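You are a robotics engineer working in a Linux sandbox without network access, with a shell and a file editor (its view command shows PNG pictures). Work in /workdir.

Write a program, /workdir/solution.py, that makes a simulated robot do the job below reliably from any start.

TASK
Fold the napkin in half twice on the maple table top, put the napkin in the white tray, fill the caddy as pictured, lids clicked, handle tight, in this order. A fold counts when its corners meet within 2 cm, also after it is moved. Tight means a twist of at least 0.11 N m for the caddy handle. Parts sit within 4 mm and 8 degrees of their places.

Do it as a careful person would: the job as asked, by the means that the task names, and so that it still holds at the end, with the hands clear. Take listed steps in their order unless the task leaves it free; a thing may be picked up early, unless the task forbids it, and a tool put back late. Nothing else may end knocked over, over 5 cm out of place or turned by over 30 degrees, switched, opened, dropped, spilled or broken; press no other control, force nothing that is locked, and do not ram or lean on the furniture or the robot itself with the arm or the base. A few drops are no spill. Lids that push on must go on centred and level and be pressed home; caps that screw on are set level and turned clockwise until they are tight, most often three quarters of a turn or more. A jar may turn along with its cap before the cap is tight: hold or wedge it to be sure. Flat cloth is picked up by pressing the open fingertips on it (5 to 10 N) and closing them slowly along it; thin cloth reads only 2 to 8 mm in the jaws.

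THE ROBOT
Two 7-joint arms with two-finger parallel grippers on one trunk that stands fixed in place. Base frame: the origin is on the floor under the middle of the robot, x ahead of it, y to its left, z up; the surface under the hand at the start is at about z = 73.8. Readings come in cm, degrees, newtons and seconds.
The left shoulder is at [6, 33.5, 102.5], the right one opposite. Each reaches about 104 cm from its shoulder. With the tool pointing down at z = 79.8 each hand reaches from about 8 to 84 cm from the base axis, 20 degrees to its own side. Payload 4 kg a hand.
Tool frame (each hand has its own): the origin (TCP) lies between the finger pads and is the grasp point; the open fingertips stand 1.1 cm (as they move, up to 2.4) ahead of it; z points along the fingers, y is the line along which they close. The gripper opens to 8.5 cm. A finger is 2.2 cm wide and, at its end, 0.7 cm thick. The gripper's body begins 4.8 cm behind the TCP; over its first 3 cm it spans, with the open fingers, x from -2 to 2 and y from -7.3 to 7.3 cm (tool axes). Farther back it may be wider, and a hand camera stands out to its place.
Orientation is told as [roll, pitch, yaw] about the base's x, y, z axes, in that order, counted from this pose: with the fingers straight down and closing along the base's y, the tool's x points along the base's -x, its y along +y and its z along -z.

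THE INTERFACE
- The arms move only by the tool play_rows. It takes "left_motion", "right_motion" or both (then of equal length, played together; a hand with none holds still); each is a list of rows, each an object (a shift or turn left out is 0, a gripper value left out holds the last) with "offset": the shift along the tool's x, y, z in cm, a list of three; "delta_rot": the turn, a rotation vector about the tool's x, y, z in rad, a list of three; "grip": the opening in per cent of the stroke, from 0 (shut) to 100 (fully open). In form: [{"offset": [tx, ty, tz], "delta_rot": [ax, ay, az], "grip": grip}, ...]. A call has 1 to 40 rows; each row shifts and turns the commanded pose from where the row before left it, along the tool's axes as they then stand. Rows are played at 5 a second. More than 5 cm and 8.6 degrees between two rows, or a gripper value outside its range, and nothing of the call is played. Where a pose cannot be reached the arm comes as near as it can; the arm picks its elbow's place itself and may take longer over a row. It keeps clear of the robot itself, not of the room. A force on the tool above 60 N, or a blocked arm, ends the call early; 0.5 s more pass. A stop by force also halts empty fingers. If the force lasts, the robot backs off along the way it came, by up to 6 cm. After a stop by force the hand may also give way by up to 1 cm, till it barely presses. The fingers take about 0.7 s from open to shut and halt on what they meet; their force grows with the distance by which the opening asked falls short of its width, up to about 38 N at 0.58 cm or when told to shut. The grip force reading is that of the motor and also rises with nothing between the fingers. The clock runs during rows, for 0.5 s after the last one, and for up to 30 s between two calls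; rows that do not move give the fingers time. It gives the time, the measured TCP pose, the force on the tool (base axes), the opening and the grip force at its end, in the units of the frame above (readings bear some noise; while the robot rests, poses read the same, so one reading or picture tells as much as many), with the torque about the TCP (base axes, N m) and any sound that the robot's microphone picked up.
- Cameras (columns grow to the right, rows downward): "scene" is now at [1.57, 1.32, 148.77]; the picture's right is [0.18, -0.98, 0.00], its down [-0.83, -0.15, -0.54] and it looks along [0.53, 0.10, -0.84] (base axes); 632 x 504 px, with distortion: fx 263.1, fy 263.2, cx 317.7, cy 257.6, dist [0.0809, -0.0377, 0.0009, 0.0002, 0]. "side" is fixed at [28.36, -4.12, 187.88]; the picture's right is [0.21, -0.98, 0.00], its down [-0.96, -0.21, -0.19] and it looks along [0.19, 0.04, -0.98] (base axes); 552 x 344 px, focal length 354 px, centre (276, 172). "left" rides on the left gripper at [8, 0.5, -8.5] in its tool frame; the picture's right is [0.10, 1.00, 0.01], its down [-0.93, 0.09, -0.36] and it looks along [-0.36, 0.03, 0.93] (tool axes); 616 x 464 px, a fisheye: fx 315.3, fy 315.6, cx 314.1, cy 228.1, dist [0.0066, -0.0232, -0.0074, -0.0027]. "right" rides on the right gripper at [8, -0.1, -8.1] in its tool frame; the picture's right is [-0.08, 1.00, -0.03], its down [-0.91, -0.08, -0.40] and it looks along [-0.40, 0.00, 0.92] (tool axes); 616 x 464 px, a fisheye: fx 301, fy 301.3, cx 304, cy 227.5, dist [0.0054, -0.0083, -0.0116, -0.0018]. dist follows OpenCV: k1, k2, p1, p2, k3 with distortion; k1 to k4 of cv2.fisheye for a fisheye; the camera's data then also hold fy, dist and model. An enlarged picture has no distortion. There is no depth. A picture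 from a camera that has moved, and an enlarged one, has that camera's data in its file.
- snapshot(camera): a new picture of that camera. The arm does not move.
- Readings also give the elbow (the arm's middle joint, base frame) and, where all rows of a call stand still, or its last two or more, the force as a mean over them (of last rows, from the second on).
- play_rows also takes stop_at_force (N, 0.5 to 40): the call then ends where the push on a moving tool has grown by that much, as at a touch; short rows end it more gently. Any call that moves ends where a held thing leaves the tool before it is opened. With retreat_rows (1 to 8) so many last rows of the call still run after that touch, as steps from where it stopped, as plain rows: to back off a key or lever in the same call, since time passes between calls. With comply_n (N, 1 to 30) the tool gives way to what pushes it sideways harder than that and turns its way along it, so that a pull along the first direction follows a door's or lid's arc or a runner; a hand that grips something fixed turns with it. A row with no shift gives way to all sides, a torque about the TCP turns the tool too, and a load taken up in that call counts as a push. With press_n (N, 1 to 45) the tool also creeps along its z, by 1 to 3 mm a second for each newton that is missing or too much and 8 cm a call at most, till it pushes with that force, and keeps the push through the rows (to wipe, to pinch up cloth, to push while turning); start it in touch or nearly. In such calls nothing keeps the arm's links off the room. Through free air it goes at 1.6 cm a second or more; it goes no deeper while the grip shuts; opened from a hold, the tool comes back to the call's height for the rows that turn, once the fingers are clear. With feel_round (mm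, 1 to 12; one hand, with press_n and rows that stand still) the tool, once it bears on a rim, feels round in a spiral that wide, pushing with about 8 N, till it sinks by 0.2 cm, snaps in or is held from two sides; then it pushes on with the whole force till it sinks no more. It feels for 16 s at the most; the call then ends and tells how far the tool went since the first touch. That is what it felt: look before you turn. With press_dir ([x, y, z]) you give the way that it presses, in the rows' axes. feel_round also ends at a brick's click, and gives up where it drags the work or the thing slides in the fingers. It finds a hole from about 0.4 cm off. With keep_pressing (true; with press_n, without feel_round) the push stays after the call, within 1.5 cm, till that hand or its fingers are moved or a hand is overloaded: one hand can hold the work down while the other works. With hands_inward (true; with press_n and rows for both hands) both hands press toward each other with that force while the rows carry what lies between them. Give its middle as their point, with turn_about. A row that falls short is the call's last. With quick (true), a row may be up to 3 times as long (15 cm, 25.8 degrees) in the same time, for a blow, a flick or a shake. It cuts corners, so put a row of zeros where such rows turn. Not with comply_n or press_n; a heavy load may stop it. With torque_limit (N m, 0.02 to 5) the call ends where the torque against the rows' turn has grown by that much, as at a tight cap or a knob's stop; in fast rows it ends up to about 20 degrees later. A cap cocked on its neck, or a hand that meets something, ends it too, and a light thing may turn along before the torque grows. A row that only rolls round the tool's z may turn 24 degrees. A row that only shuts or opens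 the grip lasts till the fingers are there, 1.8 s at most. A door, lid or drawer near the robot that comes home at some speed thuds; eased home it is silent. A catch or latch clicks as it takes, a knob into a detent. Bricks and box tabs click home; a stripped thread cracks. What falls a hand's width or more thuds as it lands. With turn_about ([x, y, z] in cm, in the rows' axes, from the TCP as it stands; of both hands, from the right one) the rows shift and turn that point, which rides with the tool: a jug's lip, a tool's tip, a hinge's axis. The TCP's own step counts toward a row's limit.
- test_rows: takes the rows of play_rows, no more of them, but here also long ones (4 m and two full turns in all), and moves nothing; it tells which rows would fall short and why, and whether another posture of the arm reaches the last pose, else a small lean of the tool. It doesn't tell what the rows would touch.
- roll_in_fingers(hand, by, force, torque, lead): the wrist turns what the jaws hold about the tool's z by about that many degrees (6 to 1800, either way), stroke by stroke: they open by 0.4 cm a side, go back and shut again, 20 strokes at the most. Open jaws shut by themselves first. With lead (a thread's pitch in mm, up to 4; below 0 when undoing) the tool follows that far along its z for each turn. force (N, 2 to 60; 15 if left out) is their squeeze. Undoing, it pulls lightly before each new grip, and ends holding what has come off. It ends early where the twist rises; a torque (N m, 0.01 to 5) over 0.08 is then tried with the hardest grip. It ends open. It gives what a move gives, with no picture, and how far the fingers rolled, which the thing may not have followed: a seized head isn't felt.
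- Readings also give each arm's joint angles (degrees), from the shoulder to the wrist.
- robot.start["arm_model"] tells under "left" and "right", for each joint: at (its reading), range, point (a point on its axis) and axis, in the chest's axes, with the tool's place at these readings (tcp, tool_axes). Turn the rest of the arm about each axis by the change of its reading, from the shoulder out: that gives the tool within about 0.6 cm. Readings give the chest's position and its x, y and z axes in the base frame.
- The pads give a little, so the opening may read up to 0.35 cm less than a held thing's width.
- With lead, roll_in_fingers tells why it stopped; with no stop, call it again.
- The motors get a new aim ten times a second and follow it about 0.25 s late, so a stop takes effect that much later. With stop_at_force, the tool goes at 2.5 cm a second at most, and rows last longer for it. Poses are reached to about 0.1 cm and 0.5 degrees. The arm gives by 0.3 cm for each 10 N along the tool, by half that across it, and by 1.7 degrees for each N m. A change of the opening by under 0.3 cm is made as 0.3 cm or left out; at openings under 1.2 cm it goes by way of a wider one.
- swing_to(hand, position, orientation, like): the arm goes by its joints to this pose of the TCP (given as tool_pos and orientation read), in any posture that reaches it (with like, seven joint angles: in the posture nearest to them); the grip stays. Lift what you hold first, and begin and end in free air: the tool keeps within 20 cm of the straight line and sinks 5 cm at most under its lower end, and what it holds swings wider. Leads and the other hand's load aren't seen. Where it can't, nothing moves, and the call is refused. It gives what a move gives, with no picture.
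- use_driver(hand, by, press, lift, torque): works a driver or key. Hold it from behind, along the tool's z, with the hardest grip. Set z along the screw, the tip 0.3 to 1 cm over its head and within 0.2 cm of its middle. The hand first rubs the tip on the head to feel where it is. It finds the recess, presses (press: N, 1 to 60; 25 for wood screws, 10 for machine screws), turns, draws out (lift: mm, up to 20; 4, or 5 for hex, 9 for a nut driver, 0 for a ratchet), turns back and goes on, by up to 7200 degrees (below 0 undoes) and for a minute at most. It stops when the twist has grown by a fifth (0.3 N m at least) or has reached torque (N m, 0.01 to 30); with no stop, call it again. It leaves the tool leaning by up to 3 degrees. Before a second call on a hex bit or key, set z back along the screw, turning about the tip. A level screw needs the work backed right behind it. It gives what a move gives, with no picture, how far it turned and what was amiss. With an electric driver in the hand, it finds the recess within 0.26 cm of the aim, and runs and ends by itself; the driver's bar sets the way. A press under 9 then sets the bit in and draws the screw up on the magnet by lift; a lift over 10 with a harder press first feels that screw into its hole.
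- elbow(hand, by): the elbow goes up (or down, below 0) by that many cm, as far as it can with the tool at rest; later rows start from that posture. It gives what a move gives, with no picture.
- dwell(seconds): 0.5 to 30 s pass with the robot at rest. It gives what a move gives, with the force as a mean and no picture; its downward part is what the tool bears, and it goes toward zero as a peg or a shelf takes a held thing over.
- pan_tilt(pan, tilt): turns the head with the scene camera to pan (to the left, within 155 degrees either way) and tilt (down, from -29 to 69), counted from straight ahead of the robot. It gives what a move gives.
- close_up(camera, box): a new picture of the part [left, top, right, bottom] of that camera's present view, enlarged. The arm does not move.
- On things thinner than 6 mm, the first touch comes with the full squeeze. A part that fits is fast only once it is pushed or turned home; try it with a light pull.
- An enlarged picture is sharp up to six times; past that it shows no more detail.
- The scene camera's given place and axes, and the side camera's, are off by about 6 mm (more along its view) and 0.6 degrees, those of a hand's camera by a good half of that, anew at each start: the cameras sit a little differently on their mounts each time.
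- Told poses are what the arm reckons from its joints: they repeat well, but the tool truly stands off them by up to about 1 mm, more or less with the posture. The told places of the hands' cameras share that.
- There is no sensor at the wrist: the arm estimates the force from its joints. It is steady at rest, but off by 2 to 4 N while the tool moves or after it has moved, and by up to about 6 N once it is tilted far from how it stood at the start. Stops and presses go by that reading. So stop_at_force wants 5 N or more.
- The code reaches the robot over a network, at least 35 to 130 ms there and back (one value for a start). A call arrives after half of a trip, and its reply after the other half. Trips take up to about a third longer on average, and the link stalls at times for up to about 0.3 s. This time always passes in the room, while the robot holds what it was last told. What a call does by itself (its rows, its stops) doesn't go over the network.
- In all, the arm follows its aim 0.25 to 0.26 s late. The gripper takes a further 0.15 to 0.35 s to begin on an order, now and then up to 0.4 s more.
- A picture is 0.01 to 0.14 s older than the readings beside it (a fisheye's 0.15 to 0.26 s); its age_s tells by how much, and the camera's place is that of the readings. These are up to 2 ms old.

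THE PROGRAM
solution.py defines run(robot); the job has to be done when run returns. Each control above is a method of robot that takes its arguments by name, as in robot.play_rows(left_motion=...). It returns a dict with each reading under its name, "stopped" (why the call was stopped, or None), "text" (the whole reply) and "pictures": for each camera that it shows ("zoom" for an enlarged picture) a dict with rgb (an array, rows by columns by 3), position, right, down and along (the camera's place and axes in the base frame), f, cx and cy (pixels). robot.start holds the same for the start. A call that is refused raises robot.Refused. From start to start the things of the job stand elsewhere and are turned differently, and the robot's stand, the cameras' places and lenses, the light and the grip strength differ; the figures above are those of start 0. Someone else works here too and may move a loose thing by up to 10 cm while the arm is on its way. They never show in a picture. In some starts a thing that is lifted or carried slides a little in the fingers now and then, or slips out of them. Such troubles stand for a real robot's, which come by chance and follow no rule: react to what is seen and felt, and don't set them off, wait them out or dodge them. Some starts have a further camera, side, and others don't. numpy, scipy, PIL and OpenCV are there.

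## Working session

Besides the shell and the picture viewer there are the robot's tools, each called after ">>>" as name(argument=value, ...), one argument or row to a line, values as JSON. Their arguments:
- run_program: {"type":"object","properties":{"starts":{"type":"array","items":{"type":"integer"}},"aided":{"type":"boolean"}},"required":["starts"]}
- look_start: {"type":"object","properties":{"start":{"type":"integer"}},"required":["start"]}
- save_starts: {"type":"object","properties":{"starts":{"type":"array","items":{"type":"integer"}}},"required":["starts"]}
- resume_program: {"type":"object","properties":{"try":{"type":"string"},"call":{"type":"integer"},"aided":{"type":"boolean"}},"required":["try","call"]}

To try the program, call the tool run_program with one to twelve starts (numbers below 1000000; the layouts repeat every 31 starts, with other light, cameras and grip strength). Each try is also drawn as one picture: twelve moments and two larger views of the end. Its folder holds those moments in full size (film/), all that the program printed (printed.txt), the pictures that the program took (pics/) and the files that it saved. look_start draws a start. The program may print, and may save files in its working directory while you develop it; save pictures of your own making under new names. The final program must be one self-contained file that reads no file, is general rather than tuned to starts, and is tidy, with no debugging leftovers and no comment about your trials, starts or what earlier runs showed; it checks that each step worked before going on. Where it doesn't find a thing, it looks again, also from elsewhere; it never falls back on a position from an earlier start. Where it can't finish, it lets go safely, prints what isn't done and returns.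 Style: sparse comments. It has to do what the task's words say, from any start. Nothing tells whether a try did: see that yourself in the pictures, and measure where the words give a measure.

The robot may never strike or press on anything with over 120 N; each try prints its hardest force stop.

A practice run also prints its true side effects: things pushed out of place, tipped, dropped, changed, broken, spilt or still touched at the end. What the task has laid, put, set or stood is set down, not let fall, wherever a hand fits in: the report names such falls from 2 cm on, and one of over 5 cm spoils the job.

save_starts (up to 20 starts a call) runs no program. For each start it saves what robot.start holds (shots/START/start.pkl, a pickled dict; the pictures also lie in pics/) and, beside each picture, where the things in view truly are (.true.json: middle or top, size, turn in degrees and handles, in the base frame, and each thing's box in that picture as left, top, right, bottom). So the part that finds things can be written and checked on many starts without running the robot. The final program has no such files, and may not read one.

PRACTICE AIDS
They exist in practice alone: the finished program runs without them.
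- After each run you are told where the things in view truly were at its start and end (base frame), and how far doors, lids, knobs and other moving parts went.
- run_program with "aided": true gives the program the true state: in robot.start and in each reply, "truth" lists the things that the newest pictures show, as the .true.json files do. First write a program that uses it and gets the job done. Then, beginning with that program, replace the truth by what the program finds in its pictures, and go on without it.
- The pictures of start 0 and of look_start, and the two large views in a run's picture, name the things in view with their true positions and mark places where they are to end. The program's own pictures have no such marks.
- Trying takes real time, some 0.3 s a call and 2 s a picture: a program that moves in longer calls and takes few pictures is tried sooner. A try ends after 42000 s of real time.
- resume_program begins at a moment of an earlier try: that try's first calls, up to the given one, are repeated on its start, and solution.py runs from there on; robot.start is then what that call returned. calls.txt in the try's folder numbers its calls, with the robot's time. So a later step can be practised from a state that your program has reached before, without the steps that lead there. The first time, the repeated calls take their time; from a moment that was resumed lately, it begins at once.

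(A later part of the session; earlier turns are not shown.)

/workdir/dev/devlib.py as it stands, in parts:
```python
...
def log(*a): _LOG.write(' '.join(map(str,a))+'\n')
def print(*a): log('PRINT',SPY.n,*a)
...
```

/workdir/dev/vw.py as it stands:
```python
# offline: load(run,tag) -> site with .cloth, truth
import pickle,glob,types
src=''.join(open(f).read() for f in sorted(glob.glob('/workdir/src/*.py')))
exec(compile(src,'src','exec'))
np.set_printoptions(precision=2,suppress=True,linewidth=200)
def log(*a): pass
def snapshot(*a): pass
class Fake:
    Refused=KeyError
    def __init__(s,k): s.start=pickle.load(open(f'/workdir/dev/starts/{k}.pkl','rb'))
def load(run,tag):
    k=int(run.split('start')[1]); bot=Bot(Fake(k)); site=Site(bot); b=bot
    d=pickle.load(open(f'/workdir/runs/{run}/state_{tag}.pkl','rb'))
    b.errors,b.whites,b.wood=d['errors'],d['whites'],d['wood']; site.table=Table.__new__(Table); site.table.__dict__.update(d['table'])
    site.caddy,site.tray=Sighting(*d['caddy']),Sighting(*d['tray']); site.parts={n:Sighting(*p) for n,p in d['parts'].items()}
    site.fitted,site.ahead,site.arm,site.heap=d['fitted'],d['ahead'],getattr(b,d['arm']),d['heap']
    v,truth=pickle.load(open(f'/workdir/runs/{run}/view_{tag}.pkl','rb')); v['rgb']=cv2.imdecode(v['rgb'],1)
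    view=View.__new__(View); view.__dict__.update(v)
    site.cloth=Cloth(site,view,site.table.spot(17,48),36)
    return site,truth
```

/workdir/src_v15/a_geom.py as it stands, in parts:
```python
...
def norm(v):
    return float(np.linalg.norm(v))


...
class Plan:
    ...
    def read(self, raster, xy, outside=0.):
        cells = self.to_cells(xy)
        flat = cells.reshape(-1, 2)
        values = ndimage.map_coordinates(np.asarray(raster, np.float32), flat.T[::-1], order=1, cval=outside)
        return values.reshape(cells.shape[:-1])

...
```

>>> run_program(
  starts=[22,30,25,18,5,0,15,19,23,8,12,26],
  aided=true,
)

```text
start 22: the program ran to its end; ended at 1258 s after 500 calls; force stops 0; side effects: none; picture: runs/141_start22/film.png
truly, at the start (base frame, cm): napkin middle [53.5, 55.5, 76.2], its own corners [[40.2, 59.1, 75.5], [48.0, 52.6, 74.1], [63.6, 58.4, 74.1], [53.5, 52.3, 79.5]], 19% lying open; maple table top top [30.8, 85.3, 74.0], turned -43.0 degrees; tray top [33.9, 77.5, 74.4], turned -31.0 degrees; sprinkle caddy middle [75.0, 35.0, 75.8], turned 18.0 degrees; pink sprinkle shaker middle [61.9, 29.0, 77.0], turned 169.0 degrees; blue sprinkle shaker middle [63.4, 13.0, 77.0], turned 124.0 degrees; yellow sprinkle shaker middle [66.4, 19.2, 77.0], turned -73.0 degrees; purple sprinkle shaker middle [79.8, 21.7, 77.0], turned 9.0 degrees; pink shaker lid middle [58.0, 21.4, 74.7], turned -133.0 degrees; blue shaker lid middle [89.2, 31.9, 74.7], turned 30.0 degrees; yellow shaker lid middle [53.6, 40.4, 74.7], turned 14.0 degrees; purple shaker lid middle [44.7, 37.8, 74.7], turned -176.0 degrees; caddy handle middle [74.0, 13.7, 75.4], turned -34.0 degrees; white tray middle [33.9, 77.5, 75.0], turned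 -31.0 degrees; caddy leaflet middle [80.7, 64.5, 87.3], turned -50.0 degrees
truly, at the end (base frame, cm): napkin middle [49.1, 48.3, 74.4], its own corners [[29.3, 55.6, 74.1], [44.8, 29.2, 74.1], [66.4, 39.6, 74.1], [40.7, 53.0, 74.1]], 66% lying open; maple table top top [30.8, 85.3, 74.0], turned -43.0 degrees; tray top [33.9, 77.5, 74.4], turned -31.0 degrees; sprinkle caddy middle [75.0, 35.0, 75.8], turned 18.0 degrees; pink sprinkle shaker middle [61.9, 29.0, 77.0], turned 169.0 degrees; blue sprinkle shaker middle [63.4, 13.0, 77.0], turned 124.0 degrees; yellow sprinkle shaker middle [66.4, 19.2, 77.0], turned -73.0 degrees; purple sprinkle shaker middle [79.8, 21.7, 77.0], turned 9.0 degrees; pink shaker lid middle [58.0, 21.4, 74.7], turned -133.0 degrees; blue shaker lid middle [89.2, 31.9, 74.7], turned 30.0 degrees; yellow shaker lid middle [67.4, 25.1, 74.7], turned -70.0 degrees; purple shaker lid middle [72.5, 22.0, 74.7], turned -129.0 degrees; caddy handle middle [74.0, 13.7, 75.4], turned -34.0 degrees; white pack middle [2.9, 75.9, 75.0], turned -94.0 degrees; pink pack middle [0.6, 83.8, 75.0], turned -41.0 degrees; blue pack middle [18.4, 88.6, 75.0], turned -72.0 degrees

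start 30: the program ran to its end; ended at 1135 s after 504 calls; force stops 0; side effects: none; picture: runs/141_start30/film.png
truly, at the start (base frame, cm): napkin middle [50.8, 47.1, 75.7], its own corners [[40.6, 48.2, 73.6], [46.3, 45.5, 73.6], [64.8, 47.0, 73.6], [46.3, 44.9, 73.6]], 24% lying open; maple table top top [32.9, 80.8, 73.5], turned -47.0 degrees; tray top [34.7, 68.3, 73.9], turned -26.0 degrees; sprinkle caddy middle [72.6, 34.2, 75.3], turned -56.0 degrees; pink sprinkle shaker middle [59.9, 29.0, 76.5], turned 37.0 degrees; blue sprinkle shaker middle [61.3, 22.6, 76.5], turned -154.0 degrees; yellow sprinkle shaker middle [54.8, 12.1, 76.5], turned 54.0 degrees; purple sprinkle shaker middle [40.5, 35.0, 76.5], turned 31.0 degrees; pink shaker lid middle [66.0, 5.3, 74.2], turned -77.0 degrees; blue shaker lid middle [42.0, 27.7, 74.2], turned 92.0 degrees; yellow shaker lid middle [55.9, 20.0, 74.2], turned -132.0 degrees; purple shaker lid middle [63.5, 13.8, 74.2], turned 139.0 degrees; caddy handle middle [80.2, 24.0, 74.9], turned -154.0 degrees; white tray middle [34.7, 68.3, 74.5], turned -26.0 degrees
truly, at the end (base frame, cm): napkin middle [49.9, 43.5, 73.8], its own corners [[65.4, 35.7, 76.4], [49.3, 21.8, 73.7], [28.1, 46.2, 73.6], [44.3, 56.7, 75.8]], 77% lying open; maple table top top [32.9, 80.8, 73.5], turned -47.0 degrees; tray top [34.7, 68.3, 73.9], turned -26.0 degrees; sprinkle caddy middle [72.6, 34.2, 75.3], turned -56.0 degrees; pink sprinkle shaker middle [73.2, 18.5, 76.5], turned 11.0 degrees; blue sprinkle shaker middle [61.3, 22.6, 76.5], turned -154.0 degrees; yellow sprinkle shaker middle [70.9, 13.6, 76.5], turned 58.0 degrees; purple sprinkle shaker middle [68.2, 20.7, 76.5], turned 15.0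 degrees; pink shaker lid middle [66.0, 5.3, 74.2], turned -77.0 degrees; blue shaker lid middle [60.8, 8.3, 74.2], turned 115.0 degrees; yellow shaker lid middle [55.9, 19.9, 74.2], turned -132.0 degrees; purple shaker lid middle [63.5, 13.8, 74.2], turned 139.0 degrees; caddy handle middle [80.2, 24.0, 74.9], turned -154.0 degrees; white pack middle [5.8, 74.0, 74.6], turned -62.0 degrees; pink pack middle [2.7, 81.0, 74.6], turned -45.0 degrees; blue pack middle [21.3, 82.2, 74.6], turned 0.0 degrees

start 25: the program ran to its end; ended at 956 s after 516 calls; force stops 0; side effects: none; picture: runs/141_start25/film.png
truly, at the start (base frame, cm): napkin middle [69.4, 0.8, 76.4], its own corners [[61.2, 11.2, 76.5], [64.7, 2.5, 74.4], [81.5, -6.9, 74.4], [66.6, 1.4, 74.6]], 24% lying open; maple table top top [74.7, 38.1, 74.3], turned -88.0 degrees; tray top [57.7, 28.6, 74.7], turned -103.0 degrees; sprinkle caddy middle [69.8, -22.6, 76.1], turned -88.0 degrees; pink sprinkle shaker middle [58.1, -33.7, 77.3], turned 103.0 degrees; blue sprinkle shaker middle [74.8, -35.1, 77.3], turned -36.0 degrees; yellow sprinkle shaker middle [56.5, -19.1, 77.3], turned 103.0 degrees; purple sprinkle shaker middle [63.5, -42.0, 77.3], turned -84.0 degrees; pink shaker lid middle [54.5, -39.3, 75.0], turned 60.0 degrees; blue shaker lid middle [49.3, -6.8, 75.0], turned 97.0 degrees; yellow shaker lid middle [46.8, -27.5, 75.0], turned 123.0 degrees; purple shaker lid middle [46.4, -13.9, 75.0], turned 161.0 degrees; caddy handle middle [88.5, -41.1, 75.7], turned -16.0 degrees; white tray middle [57.7, 28.6, 75.3], turned -103.0 degrees; white pack middle [56.5, 47.1, 75.3], turned -110.0 degrees
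truly, at the end (base frame, cm): napkin middle [58.3, 29.7, 75.0], its own corners [[52.2, 38.4, 74.8], [53.0, 38.6, 76.2], [52.4, 38.7, 74.9], [52.1, 38.4, 74.8]], 26% lying open; maple table top top [74.7, 38.1, 74.3], turned -88.0 degrees; tray top [57.7, 28.6, 74.7], turned -103.0 degrees; sprinkle caddy middle [69.7, -22.7, 76.1], turned -88.0 degrees; pink sprinkle shaker middle [66.3, -19.4, 78.1], turned 53.0 degrees; blue sprinkle shaker middle [66.4, -26.1, 78.1], turned 4.0 degrees; yellow sprinkle shaker middle [73.1, -19.2, 78.1], turned 124.0 degrees; purple sprinkle shaker middle [73.3, -26.1, 78.1], turned -123.0 degrees; pink shaker lid middle [66.3, -19.4, 81.1], turned 13.0 degrees; blue shaker lid middle [66.4, -26.1, 81.1], turned 179.0 degrees; yellow shaker lid middle [73.1, -19.2, 81.1], turned 153.0 degrees; purple shaker lid middle [73.3, -26.1, 81.1], turned 73.0 degrees; caddy handle middle [69.7, -22.7, 81.3], turned 98.0 degrees; pink pack middle [52.1, 58.1, 75.3], turned -86.0 degrees; white pack middle [56.5, 47.1, 75.3], turned -110.0 degrees; pink pretzel box left front ear middle [49.0, 71.9, 74.4], turned to -0.0 degrees (shut 90.0, open 0.0)
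truly, parts that move: pink pretzel box left front ear turns from 90 (shut) to 0 (open) degrees: -0 at the start, -0 to -0 on the way, -0 at the end

start 18: the program ran to its end; ended at 972 s after 504 calls; force stops 0; side effects: none; picture: runs/141_start18/film.png
truly, at the start (base frame, cm): napkin middle [69.7, 5.4, 75.3], its own corners [[58.7, 11.1, 73.1], [64.6, 7.0, 73.1], [82.7, 4.0, 73.1], [65.9, 6.9, 79.8]], 20% lying open; maple table top top [76.7, 42.1, 73.0], turned -86.0 degrees; tray top [73.1, 31.5, 73.4], turned -75.0 degrees; sprinkle caddy middle [72.9, -18.5, 74.8], turned -173.0 degrees; pink sprinkle shaker middle [77.6, -38.3, 76.0], turned 46.0 degrees; blue sprinkle shaker middle [55.4, -32.6, 76.0], turned 86.0 degrees; yellow sprinkle shaker middle [84.3, -34.8, 76.0], turned 81.0 degrees; purple sprinkle shaker middle [69.7, -34.8, 76.0], turned 177.0 degrees; pink shaker lid middle [59.4, -10.1, 73.7], turned 171.0 degrees; blue shaker lid middle [51.7, -16.4, 73.7], turned 78.0 degrees; yellow shaker lid middle [61.8, -23.5, 73.7], turned 65.0 degrees; purple shaker lid middle [50.1, -25.7, 73.7], turned 20.0 degrees; caddy handle middle [57.2, -20.8, 74.4], turned -149.0 degrees; white tray middle [73.1, 31.5, 74.0], turned -75.0 degrees
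truly, at the end (base frame, cm): napkin middle [74.0, 31.1, 73.8], its own corners [[79.2, 40.6, 73.8], [78.6, 40.4, 73.5], [79.1, 39.8, 73.7], [79.0, 41.5, 73.5]], 27% lying open; maple table top top [76.7, 42.1, 73.0], turned -86.0 degrees; tray top [73.1, 31.5, 73.4], turned -75.0 degrees; sprinkle caddy middle [72.3, -17.8, 74.8], turned -179.0 degrees; pink sprinkle shaker middle [75.7, -14.3, 76.8], turned 93.0 degrees; blue sprinkle shaker middle [68.8, -14.6, 76.8], turned 36.0 degrees; yellow sprinkle shaker middle [75.8, -21.1, 76.8], turned 170.0 degrees; purple sprinkle shaker middle [69.1, -21.3, 76.8], turned -143.0 degrees; pink shaker lid middle [75.7, -14.4, 80.0], turned 175.0 degrees; blue shaker lid middle [68.8, -14.6, 79.8], turned 85.0 degrees; yellow shaker lid middle [75.8, -21.1, 79.8], turned 14.0 degrees; purple shaker lid middle [69.1, -21.3, 79.8], turned 50.0 degrees; caddy handle middle [72.3, -17.8, 80.0], turned 88.0 degrees; white pack middle [48.7, 50.1, 74.1], turned -99.0 degrees; pink pack middle [53.6, 61.6, 74.1], turned -84.0 degrees; blue pack middle [62.5, 49.8, 74.1], turned -48.0 degrees
truly, parts that move: pink pretzel box left front ear turns from 90 (shut) to 0 (open) degrees: -0 at the start, -0 to -0 on the way, -0 at the end

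start 5: the program ran to its end; ended at 1150 s after 491 calls; force stops 0; side effects: none; picture: runs/141_start5/film.png
truly, at the start (base frame, cm): napkin middle [50.8, 9.5, 75.6], its own corners [[43.2, 17.7, 73.5], [47.5, 11.5, 73.6], [54.5, 6.5, 75.1], [47.1, 11.2, 73.5]], 20% lying open; maple table top top [56.5, 44.9, 73.4], turned -83.0 degrees; tray top [46.1, 32.6, 73.8], turned -79.0 degrees; sprinkle caddy middle [62.0, -17.8, 75.2], turned 108.0 degrees; pink sprinkle shaker middle [40.9, -37.2, 76.4], turned 108.0 degrees; blue sprinkle shaker middle [42.9, -29.1, 76.4], turned 47.0 degrees; yellow sprinkle shaker middle [40.1, 1.2, 76.4], turned -121.0 degrees; purple sprinkle shaker middle [50.1, -25.2, 76.4], turned 17.0 degrees; pink shaker lid middle [41.7, -5.7, 74.1], turned 75.0 degrees; blue shaker lid middle [39.0, -14.5, 74.1], turned 113.0 degrees; yellow shaker lid middle [48.1, -18.6, 74.1], turned -139.0 degrees; purple shaker lid middle [32.9, -15.1, 74.1], turned 52.0 degrees; caddy handle middle [66.2, -31.6, 74.8], turned -30.0 degrees; white tray middle [46.1, 32.6, 74.4], turned -79.0 degrees; caddy leaflet middle [82.1, -10.6, 86.7], turned -92.0 degrees
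truly, at the end (base frame, cm): napkin middle [47.2, 0.0, 73.9], its own corners [[26.8, 3.7, 73.5], [39.5, 5.1, 74.3], [56.7, 4.1, 73.8], [39.3, -2.3, 73.9]], 36% lying open; maple table top top [56.5, 44.9, 73.4], turned -83.0 degrees; tray top [46.1, 32.6, 73.8], turned -79.0 degrees; sprinkle caddy middle [62.0, -17.8, 75.2], turned 108.0 degrees; pink sprinkle shaker middle [40.9, -37.2, 76.4], turned 108.0 degrees; blue sprinkle shaker middle [42.9, -29.1, 76.4], turned 47.0 degrees; yellow sprinkle shaker middle [53.8, -32.6, 76.4], turned -165.0 degrees; purple sprinkle shaker middle [50.1, -25.2, 76.4], turned 17.0 degrees; pink shaker lid middle [47.0, -34.3, 74.1], turned 21.0 degrees; blue shaker lid middle [59.1, -34.0, 74.1], turned 90.0 degrees; yellow shaker lid middle [58.4, -29.2, 74.1], turned -163.0 degrees; purple shaker lid middle [68.3, -27.0, 74.1], turned 68.0 degrees; caddy handle middle [66.2, -31.6, 74.8], turned -30.0 degrees; white pack middle [27.0, 53.1, 74.5], turned -126.0 degrees; pink pack middle [32.4, 63.2, 74.5], turned -81.0 degrees; brown pack middle [44.8, 64.7, 74.5], turned -85.0 degrees

start 0: the program ran to its end; ended at 1260 s after 622 calls; force stops 0; side effects: none; picture: runs/141_start0/film.png
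truly, at the start (base frame, cm): napkin middle [58.8, 9.7, 75.5], its own corners [[51.7, 19.1, 73.9], [52.2, 12.8, 74.0], [70.7, -1.1, 73.8], [52.4, 11.7, 75.3]], 29% lying open; maple table top top [65.0, 47.8, 73.8], turned -85.0 degrees; tray top [54.9, 37.4, 74.2], turned -43.0 degrees; sprinkle caddy middle [66.1, -14.7, 75.6], turned 87.0 degrees; pink sprinkle shaker middle [48.4, -32.0, 76.8], turned -78.0 degrees; blue sprinkle shaker middle [49.6, 0.3, 76.8], turned 144.0 degrees; yellow sprinkle shaker middle [64.6, -24.9, 76.8], turned 72.0 degrees; purple sprinkle shaker middle [41.8, -23.1, 76.8], turned -140.0 degrees; pink shaker lid middle [55.4, -6.7, 74.5], turned -41.0 degrees; blue shaker lid middle [52.1, -25.4, 74.5], turned -132.0 degrees; yellow shaker lid middle [50.4, -17.3, 74.5], turned -33.0 degrees; purple shaker lid middle [74.0, -31.8, 74.5], turned -22.0 degrees; caddy handle middle [42.2, -31.2, 75.2], turned -63.0 degrees; white tray middle [54.9, 37.4, 74.8], turned -43.0 degrees
truly, at the end (base frame, cm): napkin middle [55.9, 38.2, 74.6], its own corners [[55.3, 49.2, 74.2], [56.0, 48.8, 74.3], [54.2, 49.1, 74.2], [54.4, 48.2, 74.8]], 26% lying open; maple table top top [65.0, 47.8, 73.8], turned -85.0 degrees; tray top [54.9, 37.4, 74.2], turned -43.0 degrees; sprinkle caddy middle [66.2, -14.6, 75.6], turned 86.0 degrees; pink sprinkle shaker middle [69.5, -18.2, 77.6], turned -127.0 degrees; blue sprinkle shaker middle [69.9, -11.4, 77.6], turned 69.0 degrees; yellow sprinkle shaker middle [62.7, -17.8, 77.6], turned 92.0 degrees; purple sprinkle shaker middle [63.1, -10.9, 77.6], turned 160.0 degrees; pink shaker lid middle [69.5, -18.2, 80.6], turned -166.0 degrees; blue shaker lid middle [69.9, -11.4, 80.6], turned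 -112.0 degrees; yellow shaker lid middle [62.7, -17.8, 80.6], turned -48.0 degrees; purple shaker lid middle [63.1, -10.9, 80.6], turned -131.0 degrees; caddy handle middle [66.2, -14.6, 80.8], turned 107.0 degrees; white pack middle [39.8, 54.5, 74.8], turned -83.0 degrees; pink pack middle [41.4, 66.6, 74.8], turned -83.0 degrees; blue pack middle [50.0, 59.4, 74.8], turned -77.0 degrees
truly, parts that move: pink pretzel box left front ear turns from 90 (shut) to 0 (open) degrees: -0 at the start, -0 to -0 on the way, -0 at the end

start 15: the program ran to its end; ended at 966 s after 525 calls; force stops 0; side effects: none; picture: runs/141_start15/film.png
truly, at the start (base frame, cm): napkin middle [68.8, 1.8, 76.1], its own corners [[61.7, 13.1, 75.3], [64.6, 4.6, 74.2], [72.8, -1.6, 76.3], [64.2, 6.8, 75.0]], 22% lying open; maple table top top [79.4, 41.4, 74.1], turned -87.0 degrees; tray top [74.5, 33.8, 74.5], turned -102.0 degrees; sprinkle caddy middle [74.8, -18.7, 75.9], turned -90.0 degrees; pink sprinkle shaker middle [80.6, -32.5, 77.1], turned -101.0 degrees; blue sprinkle shaker middle [58.5, -39.1, 77.1], turned -103.0 degrees; yellow sprinkle shaker middle [62.6, -22.9, 77.1], turned 73.0 degrees; purple sprinkle shaker middle [57.2, -31.8, 77.1], turned 86.0 degrees; pink shaker lid middle [52.8, -28.8, 74.8], turned -87.0 degrees; blue shaker lid middle [51.5, -6.8, 74.8], turned 156.0 degrees; yellow shaker lid middle [61.8, -16.0, 74.8], turned -13.0 degrees; purple shaker lid middle [76.2, -36.3, 74.8], turned 28.0 degrees; caddy handle middle [69.6, -34.9, 75.5], turned 85.0 degrees
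truly, at the end (base frame, cm): napkin middle [75.9, 33.5, 74.9], its own corners [[86.0, 38.7, 74.6], [84.6, 39.9, 74.7], [85.5, 36.6, 74.6], [85.1, 36.6, 74.7]], 27% lying open; maple table top top [79.4, 41.4, 74.1], turned -87.0 degrees; tray top [75.2, 34.5, 74.5], turned -104.0 degrees; sprinkle caddy middle [74.8, -18.8, 75.9], turned -90.0 degrees; pink sprinkle shaker middle [71.5, -15.5, 77.9], turned -121.0 degrees; blue sprinkle shaker middle [71.5, -22.1, 77.9], turned 174.0 degrees; yellow sprinkle shaker middle [78.2, -15.3, 77.9], turned 96.0 degrees; purple sprinkle shaker middle [78.3, -22.2, 77.9], turned 85.0 degrees; pink shaker lid middle [71.5, -15.5, 80.9], turned -137.0 degrees; blue shaker lid middle [71.5, -22.1, 80.9], turned 158.0 degrees; yellow shaker lid middle [78.2, -15.3, 80.9], turned -30.0 degrees; purple shaker lid middle [78.3, -22.2, 80.9], turned -15.0 degrees; caddy handle middle [74.8, -18.8, 81.1], turned 72.0 degrees; pink pack middle [56.6, 61.2, 75.2], turned -85.0 degrees; white pack middle [59.1, 47.5, 75.2], turned -138.0 degrees; pink pretzel box left front ear middle [53.4, 75.1, 74.2], turned to -0.0 degrees (shut 90.0, open 0.0)
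truly, parts that move: pink pretzel box left front ear turns from 90 (shut) to 0 (open) degrees: -0 at the start, -0 to -0 on the way, -0 at the end

start 19: the program ran to its end; ended at 1162 s after 605 calls; force stops 0; side effects: none; picture: runs/141_start19/film.png
truly, at the start (base frame, cm): napkin middle [70.9, 3.8, 75.0], its own corners [[67.7, 14.3, 73.1], [67.5, 6.3, 73.1], [66.0, -1.9, 76.1], [66.6, 7.0, 73.1]], 22% lying open; maple table top top [84.7, 39.8, 73.1], turned -94.0 degrees; tray top [69.4, 33.7, 73.5], turned -78.0 degrees; sprinkle caddy middle [75.4, -19.9, 74.9], turned -97.0 degrees; pink sprinkle shaker middle [70.1, -40.0, 76.1], turned 92.0 degrees; blue sprinkle shaker middle [60.2, -25.9, 76.1], turned -126.0 degrees; yellow sprinkle shaker middle [82.4, -38.8, 76.1], turned -117.0 degrees; purple sprinkle shaker middle [66.1, -35.7, 76.1], turned -124.0 degrees; pink shaker lid middle [50.4, -16.9, 73.8], turned 169.0 degrees; blue shaker lid middle [56.4, -34.6, 73.8], turned 111.0 degrees; yellow shaker lid middle [75.4, -30.2, 73.8], turned 133.0 degrees; purple shaker lid middle [63.3, -0.3, 73.8], turned 169.0 degrees; caddy handle middle [62.9, -14.0, 74.5], turned -71.0 degrees; white tray middle [69.4, 33.7, 74.1], turned -78.0 degrees
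truly, at the end (base frame, cm): napkin middle [70.3, 34.1, 73.8], its own corners [[76.8, 42.4, 74.5], [75.3, 42.9, 74.0], [76.4, 43.2, 73.6], [76.6, 43.3, 73.5]], 26% lying open; maple table top top [84.7, 39.8, 73.1], turned -94.0 degrees; tray top [70.4, 34.0, 73.5], turned -76.0 degrees; sprinkle caddy middle [75.6, -19.1, 74.9], turned -99.0 degrees; pink sprinkle shaker middle [72.8, -15.2, 76.9], turned 50.0 degrees; blue sprinkle shaker middle [71.8, -21.9, 76.9], turned -107.0 degrees; yellow sprinkle shaker middle [79.6, -16.2, 76.9], turned -89.0 degrees; purple sprinkle shaker middle [78.5, -22.9, 76.9], turned -114.0 degrees; pink shaker lid middle [72.8, -15.2, 79.9], turned 95.0 degrees; blue shaker lid middle [71.8, -21.9, 79.9], turned 140.0 degrees; yellow shaker lid middle [79.6, -16.2, 79.9], turned 92.0 degrees; purple shaker lid middle [78.5, -22.9, 79.9], turned 120.0 degrees; caddy handle middle [75.6, -19.1, 80.1], turned 85.0 degrees; white pack middle [60.0, 51.9, 74.1], turned -96.0 degrees

start 23: the program ran to its end; ended at 1063 s after 568 calls; force stops 0; side effects: none; picture: runs/141_start23/film.png
truly, at the start (base frame, cm): napkin middle [51.7, 3.1, 77.3], its own corners [[49.9, 15.8, 75.9], [48.2, 5.3, 74.9], [61.0, -6.8, 74.9], [48.2, 4.1, 77.0]], 22% lying open; maple table top top [62.0, 36.8, 74.8], turned -92.0 degrees; tray top [56.8, 26.5, 75.2], turned -103.0 degrees; sprinkle caddy middle [53.8, -25.2, 76.6], turned -103.0 degrees; pink sprinkle shaker middle [56.5, -41.6, 77.8], turned -30.0 degrees; blue sprinkle shaker middle [33.9, -20.4, 77.8], turned 78.0 degrees; yellow sprinkle shaker middle [32.9, -26.3, 77.8], turned -29.0 degrees; purple sprinkle shaker middle [28.8, -17.4,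 77.8], turned 56.0 degrees; pink shaker lid middle [49.4, -44.8, 75.5], turned 77.0 degrees; blue shaker lid middle [37.6, -39.7, 75.5], turned -112.0 degrees; yellow shaker lid middle [39.2, -23.4, 75.5], turned -30.0 degrees; purple shaker lid middle [44.1, -4.6, 75.5], turned 75.0 degrees; caddy handle middle [46.6, -33.9, 76.2], turned 124.0 degrees; white tray middle [56.8, 26.5, 75.8], turned -103.0 degrees; caddy leaflet middle [73.3, -17.3, 88.1], turned -94.0 degrees
truly, at the end (base frame, cm): napkin middle [57.5, 26.2, 75.7], its own corners [[65.1, 32.9, 75.4], [65.8, 31.7, 75.3], [66.9, 32.1, 76.1], [66.9, 32.5, 75.7]], 28% lying open; maple table top top [62.0, 36.8, 74.8], turned -92.0 degrees; tray top [56.8, 26.5, 75.2], turned -103.0 degrees; sprinkle caddy middle [53.5, -25.2, 76.6], turned -112.0 degrees; pink sprinkle shaker middle [51.7, -20.9, 78.6], turned -81.0 degrees; blue sprinkle shaker middle [49.1, -27.2, 78.6], turned -12.0 degrees; yellow sprinkle shaker middle [58.0, -23.4, 78.6], turned -33.0 degrees; purple sprinkle shaker middle [55.5, -29.7, 78.6], turned -27.0 degrees; pink shaker lid middle [51.7, -20.9, 81.7], turned 27.0 degrees; blue shaker lid middle [49.1, -27.2, 81.7], turned -82.0 degrees; yellow shaker lid middle [58.0, -23.4, 81.7], turned -32.0 degrees; purple shaker lid middle [55.5, -29.7, 81.7], turned -108.0 degrees; caddy handle middle [53.5, -25.2, 81.9], turned 86.0 degrees; white pack middle [39.5, 46.1, 75.9], turned -70.0 degrees; pink pack middle [41.0, 58.5, 75.9], turned -90.0 degrees; brown pack middle [53.5, 58.1, 75.9], turned -94.0 degrees

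start 8: the program ran to its end; ended at 969 s after 531 calls; force stops 0; side effects: none; picture: runs/141_start8/film.png
truly, at the start (base frame, cm): napkin middle [54.6, 7.7, 77.0], its own corners [[47.2, 18.5, 76.5], [49.5, 10.0, 75.0], [65.7, 3.3, 75.3], [50.2, 8.1, 75.3]], 23% lying open; maple table top top [63.7, 44.2, 75.0], turned -88.0 degrees; tray top [46.8, 33.1, 75.4], turned -117.0 degrees; sprinkle caddy middle [61.5, -16.3, 76.8], turned -91.0 degrees; pink sprinkle shaker middle [61.3, -26.6, 78.0], turned -22.0 degrees; blue sprinkle shaker middle [47.3, -5.0, 78.0], turned -82.0 degrees; yellow sprinkle shaker middle [71.0, -30.0, 78.0], turned 100.0 degrees; purple sprinkle shaker middle [48.6, -21.4, 78.0], turned -10.0 degrees; pink shaker lid middle [36.7, -8.8, 75.7], turned -121.0 degrees; blue shaker lid middle [49.1, -34.4, 75.7], turned -72.0 degrees; yellow shaker lid middle [41.0, -36.4, 75.7], turned -53.0 degrees; purple shaker lid middle [40.7, -19.4, 75.7], turned -165.0 degrees; caddy handle middle [41.0, -26.6, 76.4], turned 49.0 degrees; white tray middle [46.8, 33.1, 76.0], turned -117.0 degrees
truly, at the end (base frame, cm): napkin middle [47.4, 34.3, 75.6], its own corners [[43.4, 43.9, 76.1], [43.8, 44.4, 75.6], [43.6, 44.5, 75.5], [43.7, 44.3, 75.4]], 27% lying open; maple table top top [63.7, 44.2, 75.0], turned -88.0 degrees; tray top [46.8, 33.1, 75.4], turned -117.0 degrees; sprinkle caddy middle [61.4, -16.3, 76.8], turned -91.0 degrees; pink sprinkle shaker middle [58.2, -12.8, 78.8], turned 27.0 degrees; blue sprinkle shaker middle [58.0, -19.7, 78.8], turned -81.0 degrees; yellow sprinkle shaker middle [64.9, -13.0, 78.8], turned 110.0 degrees; purple sprinkle shaker middle [64.8, -19.8, 78.8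], turned -70.0 degrees; pink shaker lid middle [58.2, -12.8, 81.8], turned 131.0 degrees; blue shaker lid middle [58.0, -19.7, 81.8], turned -33.0 degrees; yellow shaker lid middle [64.9, -13.0, 81.8], turned -13.0 degrees; purple shaker lid middle [64.8, -19.8, 81.8], turned 97.0 degrees; caddy handle middle [61.4, -16.3, 82.0], turned -148.0 degrees; pink pack middle [41.3, 64.5, 76.0], turned -86.0 degrees; white pack middle [42.2, 57.1, 76.0], turned -59.0 degrees; pink pretzel box left front ear middle [38.4, 78.4, 75.1], turned to -0.0 degrees (shut 90.0, open 0.0)
truly, parts that move: pink pretzel box left front ear turns from 90 (shut) to 0 (open) degrees: -0 at the start, -0 to -0 on the way, -0 at the end

start 12: the program ran to its end; ended at 1256 s after 568 calls; force stops 0; side effects: none; picture: runs/141_start12/film.png
truly, at the start (base frame, cm): napkin middle [60.8, 19.6, 77.0], its own corners [[55.5, 32.3, 77.2], [55.8, 21.4, 74.9], [70.3, 8.2, 76.9], [55.5, 24.1, 77.3]], 23% lying open; maple table top top [63.3, 58.2, 74.8], turned -84.0 degrees; tray top [52.5, 42.8, 75.2], turned -91.0 degrees; sprinkle caddy middle [64.3, -6.5, 76.6], turned -101.0 degrees; pink sprinkle shaker middle [48.3, -6.1, 77.8], turned -70.0 degrees; blue sprinkle shaker middle [42.8, -18.5, 77.8], turned -139.0 degrees; yellow sprinkle shaker middle [50.1, 3.6, 77.8], turned 167.0 degrees; purple sprinkle shaker middle [53.1, -11.7, 77.8], turned -133.0 degrees; pink shaker lid middle [46.1, 9.1, 75.5], turned -165.0 degrees; blue shaker lid middle [42.8, -1.0, 75.5], turned -75.0 degrees; yellow shaker lid middle [42.0, -9.2, 75.5], turned -93.0 degrees; purple shaker lid middle [65.4, -19.2, 75.5], turned -77.0 degrees; caddy handle middle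 [52.0, -23.2, 76.2], turned -102.0 degrees; white tray middle [52.5, 42.8, 75.8], turned -91.0 degrees; caddy leaflet middle [86.6, 12.1, 88.1], turned -71.0 degrees
truly, at the end (base frame, cm): napkin middle [52.1, 15.8, 75.1], its own corners [[37.0, -0.4, 75.0], [37.1, 31.8, 74.9], [55.9, 30.0, 75.1], [62.3, 0.0, 77.7]], 83% lying open; maple table top top [63.3, 58.2, 74.8], turned -84.0 degrees; tray top [52.5, 42.8, 75.2], turned -91.0 degrees; sprinkle caddy middle [64.3, -6.5, 76.6], turned -100.0 degrees; pink sprinkle shaker middle [42.7, -23.4, 77.8], turned -73.0 degrees; blue sprinkle shaker middle [43.0, -17.3, 77.8], turned -93.0 degrees; yellow sprinkle shaker middle [46.6, -12.9, 77.8], turned 153.0 degrees; purple sprinkle shaker middle [53.1, -11.7, 77.8], turned -133.0 degrees; pink shaker lid middle [59.1, -17.6, 75.5], turned 171.0 degrees; blue shaker lid middle [47.7, -22.8, 75.5], turned -139.0 degrees; yellow shaker lid middle [72.2, -18.1, 75.5], turned -127.0 degrees; purple shaker lid middle [65.4, -19.2, 75.5], turned -77.0 degrees; caddy handle middle [52.0, -23.2, 76.2], turned -102.0 degrees; white pack middle [37.4, 67.8, 75.9], turned -101.0 degrees; pink pack middle [39.4, 76.6, 75.9], turned -82.0 degrees; pink pretzel box left front ear middle [35.3, 90.2, 74.9], turned to -0.0 degrees (shut 90.0, open 0.0)
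truly, parts that move: pink pretzel box left front ear turns from 90 (shut) to 0 (open) degrees: -0 at the start, -0 to -0 on the way, -0 at the end

start 26: the program ran to its end; ended at 1274 s after 648 calls; force stops 0; side effects: none; picture: runs/141_start26/film.png
truly, at the start (base frame, cm): napkin middle [61.5, -9.5, 77.2], its own corners [[56.3, 2.7, 76.2], [55.6, -6.9, 74.8], [71.4, -22.2, 74.8], [56.5, -4.5, 80.2]], 23% lying open; maple table top top [76.7, 33.3, 74.7], turned -93.0 degrees; tray top [59.7, 21.1, 75.1], turned -96.0 degrees; sprinkle caddy middle [69.1, -32.5, 76.5], turned 28.0 degrees; pink sprinkle shaker middle [45.2, -10.5, 77.7], turned 9.0 degrees; blue sprinkle shaker middle [70.8, -46.5, 77.7], turned 159.0 degrees; yellow sprinkle shaker middle [59.7, -44.2, 77.7], turned 52.0 degrees; purple sprinkle shaker middle [48.3, -26.3, 77.7], turned -38.0 degrees; pink shaker lid middle [42.5, -45.6, 75.4], turned 78.0 degrees; blue shaker lid middle [49.3, -45.2, 75.4], turned 8.0 degrees; yellow shaker lid middle [54.1, -34.1, 75.4], turned 116.0 degrees; purple shaker lid middle [52.2, -12.1, 75.4], turned 93.0 degrees; caddy handle middle [44.6, -32.4, 76.1], turned 10.0 degrees; white tray middle [59.7, 21.1, 75.7], turned -96.0 degrees
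truly, at the end (base frame, cm): napkin middle [60.5, 21.2, 75.5], its own corners [[69.3, 27.6, 75.8], [69.4, 27.5, 76.1], [68.9, 27.8, 75.2], [68.7, 27.7, 75.6]], 26% lying open; maple table top top [76.7, 33.3, 74.7], turned -93.0 degrees; tray top [59.7, 21.1, 75.1], turned -96.0 degrees; sprinkle caddy middle [68.9, -32.3, 76.5], turned 23.0 degrees; pink sprinkle shaker middle [67.2, -36.6, 78.5], turned 49.0 degrees; blue sprinkle shaker middle [73.5, -34.1, 78.5], turned 153.0 degrees; yellow sprinkle shaker middle [64.6, -30.4, 78.5], turned 53.0 degrees; purple sprinkle shaker middle [70.8, -27.8, 78.5], turned -41.0 degrees; pink shaker lid middle [67.2, -36.6, 81.5], turned 148.0 degrees; blue shaker lid middle [73.5, -34.1, 81.5], turned -22.0 degrees; yellow shaker lid middle [64.6, -30.4, 81.5], turned 96.0 degrees; purple shaker lid middle [70.8, -27.8, 81.5], turned -179.0 degrees; caddy handle middle [68.9, -32.3, 81.7], turned 57.0 degrees; pink pack middle [55.9, 55.1, 75.8], turned -91.0 degrees; white pack middle [58.9, 47.8, 75.8], turned -70.0 degrees; pink pretzel box left front ear middle [54.0, 69.2, 74.8], turned to -0.0 degrees (shut 90.0, open 0.0)
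truly, parts that move: pink pretzel box left front ear turns from 90 (shut) to 0 (open) degrees: -0 at the start, -0 to -0 on the way, -0 at the end
```

```bash
cd /workdir; for d in runs/141_*; do echo "${d#runs/141_} $(grep -h -E '^NAPKIN|^END' $d/log.txt | tr '\n' ' ') $(grep -o 'spread [0-9.]*$' $d/log.txt | tail -1) $(grep -o ' t[0-9.]* ' $d/log.txt | tail -1)"; done
```

```text
start0 NAPKIN DONE 830.4 END caddy 0.1 -1 H 0.00/7.0 S 0.14/3.8 0.09/3.8 0.08/3.8 0.15/3.8 L 0.14/6.8 0.09/6.8 0.08/6.8 0.15/6.8  spread 1.8  t 
start12 NAPKIN FAILED the napkin does not lie folded in the tray  spread 6.4  t 
start15 NAPKIN DONE 463.0 END caddy 0.1 0 H 0.00/7.0 S 0.10/3.8 0.10/3.8 0.14/3.8 0.14/3.8 L 0.10/6.8 0.10/6.8 0.14/6.8 0.14/6.8  spread 3.4  t 
start18 NAPKIN DONE 514.1 END caddy 0.9 -6 H 0.00/7.0 S 0.06/3.8 0.15/3.8 0.15/3.8 0.07/3.8 L 0.06/6.8 0.15/6.8 0.15/6.8 0.08/7.0  spread 1.7  t 
start19 NAPKIN DONE 715.2 END caddy 0.8 -2 H 0.00/7.0 S 0.13/3.8 0.12/3.8 0.09/3.8 0.03/3.8 L 0.13/6.8 0.12/6.8 0.09/6.8 0.03/6.8  spread 1.7  t 
start22 NAPKIN FAILED the napkin does not lie folded in the tray    t 
start23 NAPKIN DONE 633.9 END caddy 0.3 -9 H 0.00/7.1 S 0.11/3.8 0.14/3.8 0.12/3.8 0.15/3.8 L 0.11/6.9 0.14/6.9 0.12/6.9 0.15/6.9  spread 2.1  t 
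start25 NAPKIN DONE 518.2 END caddy 0.1 0 H 0.00/7.0 S 0.12/3.8 0.15/3.8 0.12/3.8 0.12/3.8 L 0.12/6.8 0.15/6.8 0.12/6.8 0.12/6.8  spread 1.7  t 
start26 NAPKIN DONE 837.2 END caddy 0.3 -5 H 0.00/7.0 S 0.19/3.8 0.11/3.8 0.14/3.8 0.19/3.8 L 0.19/6.8 0.11/6.8 0.14/6.8 0.19/6.8  spread 1.1  t 
start30 NAPKIN FAILED the napkin does not lie folded in the tray  spread 24.8  t 
start5 NAPKIN FAILED the napkin does not lie folded in the tray  spread 7.4  t 
start8 NAPKIN DONE 572.1 END caddy 0.1 0 H 0.00/7.0 S 0.06/3.8 0.07/3.8 0.08/3.8 0.15/3.8 L 0.06/6.8 0.07/6.8 0.08/6.8 0.15/6.8  spread 0.9  t 
```

```bash
cd /workdir && cat > dev/sp.py <<'E'
# corner offsets of the square at each look: along / across relative to lowest ply
import re,glob,sys,numpy as np
C=lambda l:np.array([[float(v) for v in m] for m in re.findall(r'(-?[\d.]+),(-?[\d.]+),(-?[\d.]+)',l)])
for d in sorted(glob.glob('runs/'+sys.argv[1]+'_*')):
    L=[l for l in open(d+'/log.txt').read().split('\n') if not l.startswith('  #')]
    out=''; on=False
    for i,l in enumerate(L):
        if l.startswith('  over'): out+=' || over'; on=True
        elif l.startswith('take ') or l.startswith('pinched'): on=False
        elif on and (l.startswith('NAP ') or l.startswith('  taken') or l.startswith('  beneath')):
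            c=C(l)[-4:]
            if len(c)<4: continue
            D=np.linalg.norm(c[:,None]-c,axis=2).max(); H=np.linalg.norm(c[:,None,:2]-c[:,:2],axis=2).max()
            pk=re.findall(r'[\d.]+',L[i+1].split(']]')[1]) if L[i+1].startswith('packet') else None
            out+=' %s%.1f/%.1f'%('N'+l.split()[1]+':' if l[0]=='N' else l[2],D,H)+('(%.1fx%.1f %s)'%(float(pk[0]),float(pk[1]),pk[3]) if pk else '')
        elif on and l.startswith('track'): out+=' TOW'+l.split()[1]+'/'+l.split()[2]
        elif on and (l.startswith('PRINT') or l.startswith('tray moved')): out+=' ['+l[:40]+']'
        elif l.startswith('NAPKIN'): break
    print(d[5:].replace('_start','/'),out)
E
python3 dev/sp.py 141; python3 dev/f3.py 141; python3 dev/f1.py 141
```

```text
141/0  || over N25:2.0/1.7(16.4x17.0 0.42) N26:2.4/1.9(16.6x16.8 0.54) b1.7/1.6 t1.7/1.7 TOW108/0 N27:1.9/1.9(16.3x17.1 0.57)
141/12  || over N33:5.4/4.8(14.8x16.5 0.61)
141/15  || over N12:1.8/1.8(16.5x17.1 0.8) N13:1.8/1.8(17.0x17.0 0.83) b1.9/1.7 t2.1/2.0 TOW122/0 N14:3.5/3.5(16.8x16.0 0.59)
141/18  || over N10:1.5/1.5(16.4x16.6 0.73) N11:1.5/1.4(17.0x16.5 0.79) b1.4/1.4 t1.5/1.4 TOW115/0 N12:1.7/1.7(16.5x16.8 0.69)
141/19  || over N24:1.6/1.4(16.4x17.4 0.85) N25:1.6/1.4(16.7x16.7 0.84) b1.9/1.4 t2.0/1.7 TOW106/0 N26:1.6/1.6(15.3x17.3 0.74)
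141/22 
141/23  || over N15:2.2/2.0(16.5x17.1 0.82) N16:2.5/2.4(17.4x16.8 0.84) b2.9/1.8 t2.6/2.1 TOW117/0 N17:2.1/2.0(15.7x15.9 0.78)
141/25  || over N14:1.6/1.2(16.1x16.6 0.78) N15:1.7/1.3(16.6x16.8 0.87) b1.6/1.2 t1.7/1.4 TOW122/0 N16:1.7/0.9(17.2x15.5 0.8)
141/26  || over N22:1.1/1.0(16.5x16.7 0.87) N23:1.2/1.0(16.9x16.9 0.88) b1.2/0.9 t1.3/1.0 TOW104/0 N24:1.1/0.7(15.3x15.7 0.87)
141/30 
141/5  || over N25:7.3/7.3(15.0x17.1 0.52) N26:7.4/7.2(15.6x16.8 0.4)
141/8  || over N16:1.3/0.9(16.4x16.9 0.89) N17:2.0/0.5(16.4x16.8 0.89) b0.8/0.6 t0.5/0.4 TOW115/0 N18:0.9/0.6(15.9x15.5 0.89)
run     bite  acr | tip   acr  h lean | sum  drag over after gain | across pred after | in-out len
141/0    2.0  0.7 |-2.9  0.9 1.2 -37 |-1.0  0.1 -2.2  0.4  1.5 | 0.3  1.0 | 0.0  [ 16.43  17.02 
141/12   2.4  0.5 |-3.0  0.8 1.4 -14 |-0.5 -0.4 -2.0 -4.2 -4.1 | 0.2  0.7 | 0.8  [ 14.76  16.53 
141/15   2.1  0.2 |-3.0 -0.4 1.5 -19 |-0.8 -0.3 -2.1  0.2  0.7 |-0.6 -1.5 | 1.1  [ 16.52  17.11 
141/18   2.2  0.3 |-3.2  0.2 1.4 -19 |-1.0 -0.2 -2.3  0.6  1.4 |-0.2 -0.9 | 0.2  [ 16.39  16.55 
141/19   2.5 -0.2 |-3.3  0.1 1.4 -19 |-0.8  0.2 -2.6 -0.2  0.9 | 0.3  0.3 | 0.7  [ 16.38  17.41 
141/23   1.5  1.1 |-3.0  0.4 1.4 -31 |-1.5  0.6 -2.8 -0.2  2.0 |-0.7 -1.1 | 0.2  [ 16.52  17.11 
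141/25   2.0  0.6 |-3.1  0.5 1.4 -13 |-1.1  0.7 -3.2 -0.5  1.3 |-0.1 -0.3 | 1.1  [ 16.06  16.56 
141/26   2.7 -0.1 |-3.2 -0.3 1.3 -14 |-0.5  0.6 -2.8 -0.2  0.8 |-0.3 -0.6 | 0.2  [ 16.49  16.68 
141/5    2.2  0.7 |-3.2  0.2 1.4 -33 |-1.1 -0.5 -1.5 -6.2 -5.7 |-0.5  0.6 | 1.9  [ 14.99  17.09 
141/8    2.2  0.5 |-3.6  0.7 1.3 -38 |-1.4  0.5 -2.7 -0.3  1.5 | 0.2  0.5 | 0.5  [ 16.4   16.92 
141/19:20   25.68  31.5       g 0.2 0.2 | low z [-4.7 -4.6] [-6.2 -6.2] top [-5.2 -5.9] | in [ 1.1  0.4] left [ 0.  -0.1] |  [ 31.51  16.56 524.9    0.79]
141/18:7    26.28  31.3       g 0.2 0.2 | low z [-4.7 -4.7] [-5. -5.] top [-4.7 -4.8] | in [ 0.4  0.1] left [ 0.3  0.5] |  [ 31.96  16.47 529.22   0.9 ]
141/30:10   26.98  31.5       g 0.2 0.2 | low z [-4. -1.] [-5.7 -3.2] top [-5.1 -5.4] | in [ 0.8 -2.1] left [ 1.9  2. ] |  [ 33.12  17.31 562.39   0.88]
141/30:19   26.87  31.6       g 0.2 0.2 | low z [-4.7 -3.3] [-6.4 -6.4] top [-6.  -6.3] | in [ 0.7  0.2] left [ 0.2  0.6] |  [ 31.88  16.33 515.02   0.83]
141/0:19    26.24  31.2       g 0.2 0.2 | low z [-4.6 -3.1] [-6.2 -6.4] top [-5.7 -6.8] | in [ 0.4  0. ] left [ 0.8  0.9] |  [ 32.35  16.24 520.29   0.86]
141/25:9    26.46  31.6       g 0.2 0.2 | low z [-4.5 -4.4] [-6.3 -6.2] top [-6. -6.] | in [ 0.4  0.3] left [ 0.7  0.1] |  [ 32.27  16.35 515.74   0.88]
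141/12:30   26.6  30.7        g 0.2 0.2 | low z [-4.6 -4.5] [-4.8 -4.6] top [-4.7 -4.7] | in [ 0.  -0.1] left [-0.4 -0.3] |  [ 32.03  16.43 529.54   0.88]
141/26:18   26.29 26.17  31.6 g 0.2 0.2 | low z [-4.7 -4.6] [-5.  -4.9] top [-4.3 -4.3] | in [ 0.7  0.6] left [-0.4  0.2] |  [ 31.98  16.42 526.34   0.89]
141/5:21    26.51 26.41  31.8 g 0.17 0.2 | low z [-4.8 -4.3] [-5.3 -4.8] top [-4.3 -4.7] | in [ 1.1  0. ] left [-0.3  0.4] |  [ 31.54  16.37 519.75   0.82]
141/15:8    26.32 26.01  31.3 g 0.21 0.21 | low z [-4.4 -4.3] [-4.6 -4.6] top [-4.4 -4.8] | in [ 0.3 -0.3] left [-0.5 -0.3] |  [ 31.84  16.52 530.78   0.86]
141/8:12    26.74  31.4       g 0.2 0.2 | low z [-4.3 -4.6] [-4.8 -5.8] top [-4.6 -5.3] | in [ 0.2  0.5] left [-0.2  0.5] |  [ 31.79  16.3  517.68   0.85]
141/23:10   26.35 25.68  31.5 g 0.21 0.17 | low z [-4.4 -4.4] [-5.9 -6.3] top [-5.7 -4.8] | in [ 0.3  1.6] left [-1.2 -0.4] |  [ 32.22  16.43 512.78   0.78]
```

```bash
cd /workdir && cat dev/z2.py dev/vw.py; python3 dev/z2.py 141_start0:25 141_start15:12 141_start18:10 141_start19:24 141_start23:15 141_start25:14 141_start12:33 141_start5:25
```

```text
# z2.py r run:tag ... : views centred on the cloth
import sys
exec(open('dev/vw.py').read())
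ims=[]; r=sys.argv[1]
for a in sys.argv[2:]:
    run,tag=a.split(':'); site,tr=load(run,int(tag)); v=site.cloth.view; tb=site.table
    p=at(site.cloth.spots.mean(0),tb.z); c=v.project(p); k=norm(v.project(p+at(tb.leftward,0))-c)*float(r)
    M=np.array([[190/k,0,190-c[0]*190/k],[0,190/k,165-c[1]*190/k]]); im=cv2.warpAffine(v.rgb,M,(380,330),flags=cv2.INTER_CUBIC)
    for i,q in enumerate(tr['own_corners'] if tr else []):
        x=(M@np.r_[v.project(q),1]).astype(int); cv2.circle(im,tuple(x.tolist()),2,(255,0,0),-1)
    ims.append(im); print(a,[(tb.local(q.xy).round(1).tolist(),round(q.score,2)) for q in site.cloth.corners])
while len(ims)%4 and len(ims)>4: ims.append(ims[0]*0)
cv2.imwrite('pics/m.png',np.vstack([np.hstack(ims[i:i+4]) for i in range(0,len(ims),4)])[:,:,::-1])
# offline: load(run,tag) -> site with .cloth, truth
import pickle,glob,types
src=''.join(open(f).read() for f in sorted(glob.glob('/workdir/src/*.py')))
exec(compile(src,'src','exec'))
np.set_printoptions(precision=2,suppress=True,linewidth=200)
def log(*a): pass
def snapshot(*a): pass
class Fake:
    Refused=KeyError
    def __init__(s,k): s.start=pickle.load(open(f'/workdir/dev/starts/{k}.pkl','rb'))
def load(run,tag):
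    k=int(run.split('start')[1]); bot=Bot(Fake(k)); site=Site(bot); b=bot
    d=pickle.load(open(f'/workdir/runs/{run}/state_{tag}.pkl','rb'))
    b.errors,b.whites,b.wood=d['errors'],d['whites'],d['wood']; site.table=Table.__new__(Table); site.table.__dict__.update(d['table'])
    site.caddy,site.tray=Sighting(*d['caddy']),Sighting(*d['tray']); site.parts={n:Sighting(*p) for n,p in d['parts'].items()}
    site.fitted,site.ahead,site.arm,site.heap=d['fitted'],d['ahead'],getattr(b,d['arm']),d['heap']
    v,truth=pickle.load(open(f'/workdir/runs/{run}/view_{tag}.pkl','rb')); v['rgb']=cv2.imdecode(v['rgb'],1)
    view=View.__new__(View); view.__dict__.update(v)
    site.cloth=Cloth(site,view,site.table.spot(17,48),36)
    return site,truthTraceback (most recent call last):
  File "/workdir/dev/z2.py", line 7, in <module>
    p=at(site.cloth.spots.mean(0),tb.z); c=v.project(p); k=norm(v.project(p+at(tb.leftward,0))-c)*float(r)
                                                                                                  ~~~~~^^^
ValueError: could not convert string to float: '141_start0:25'
```

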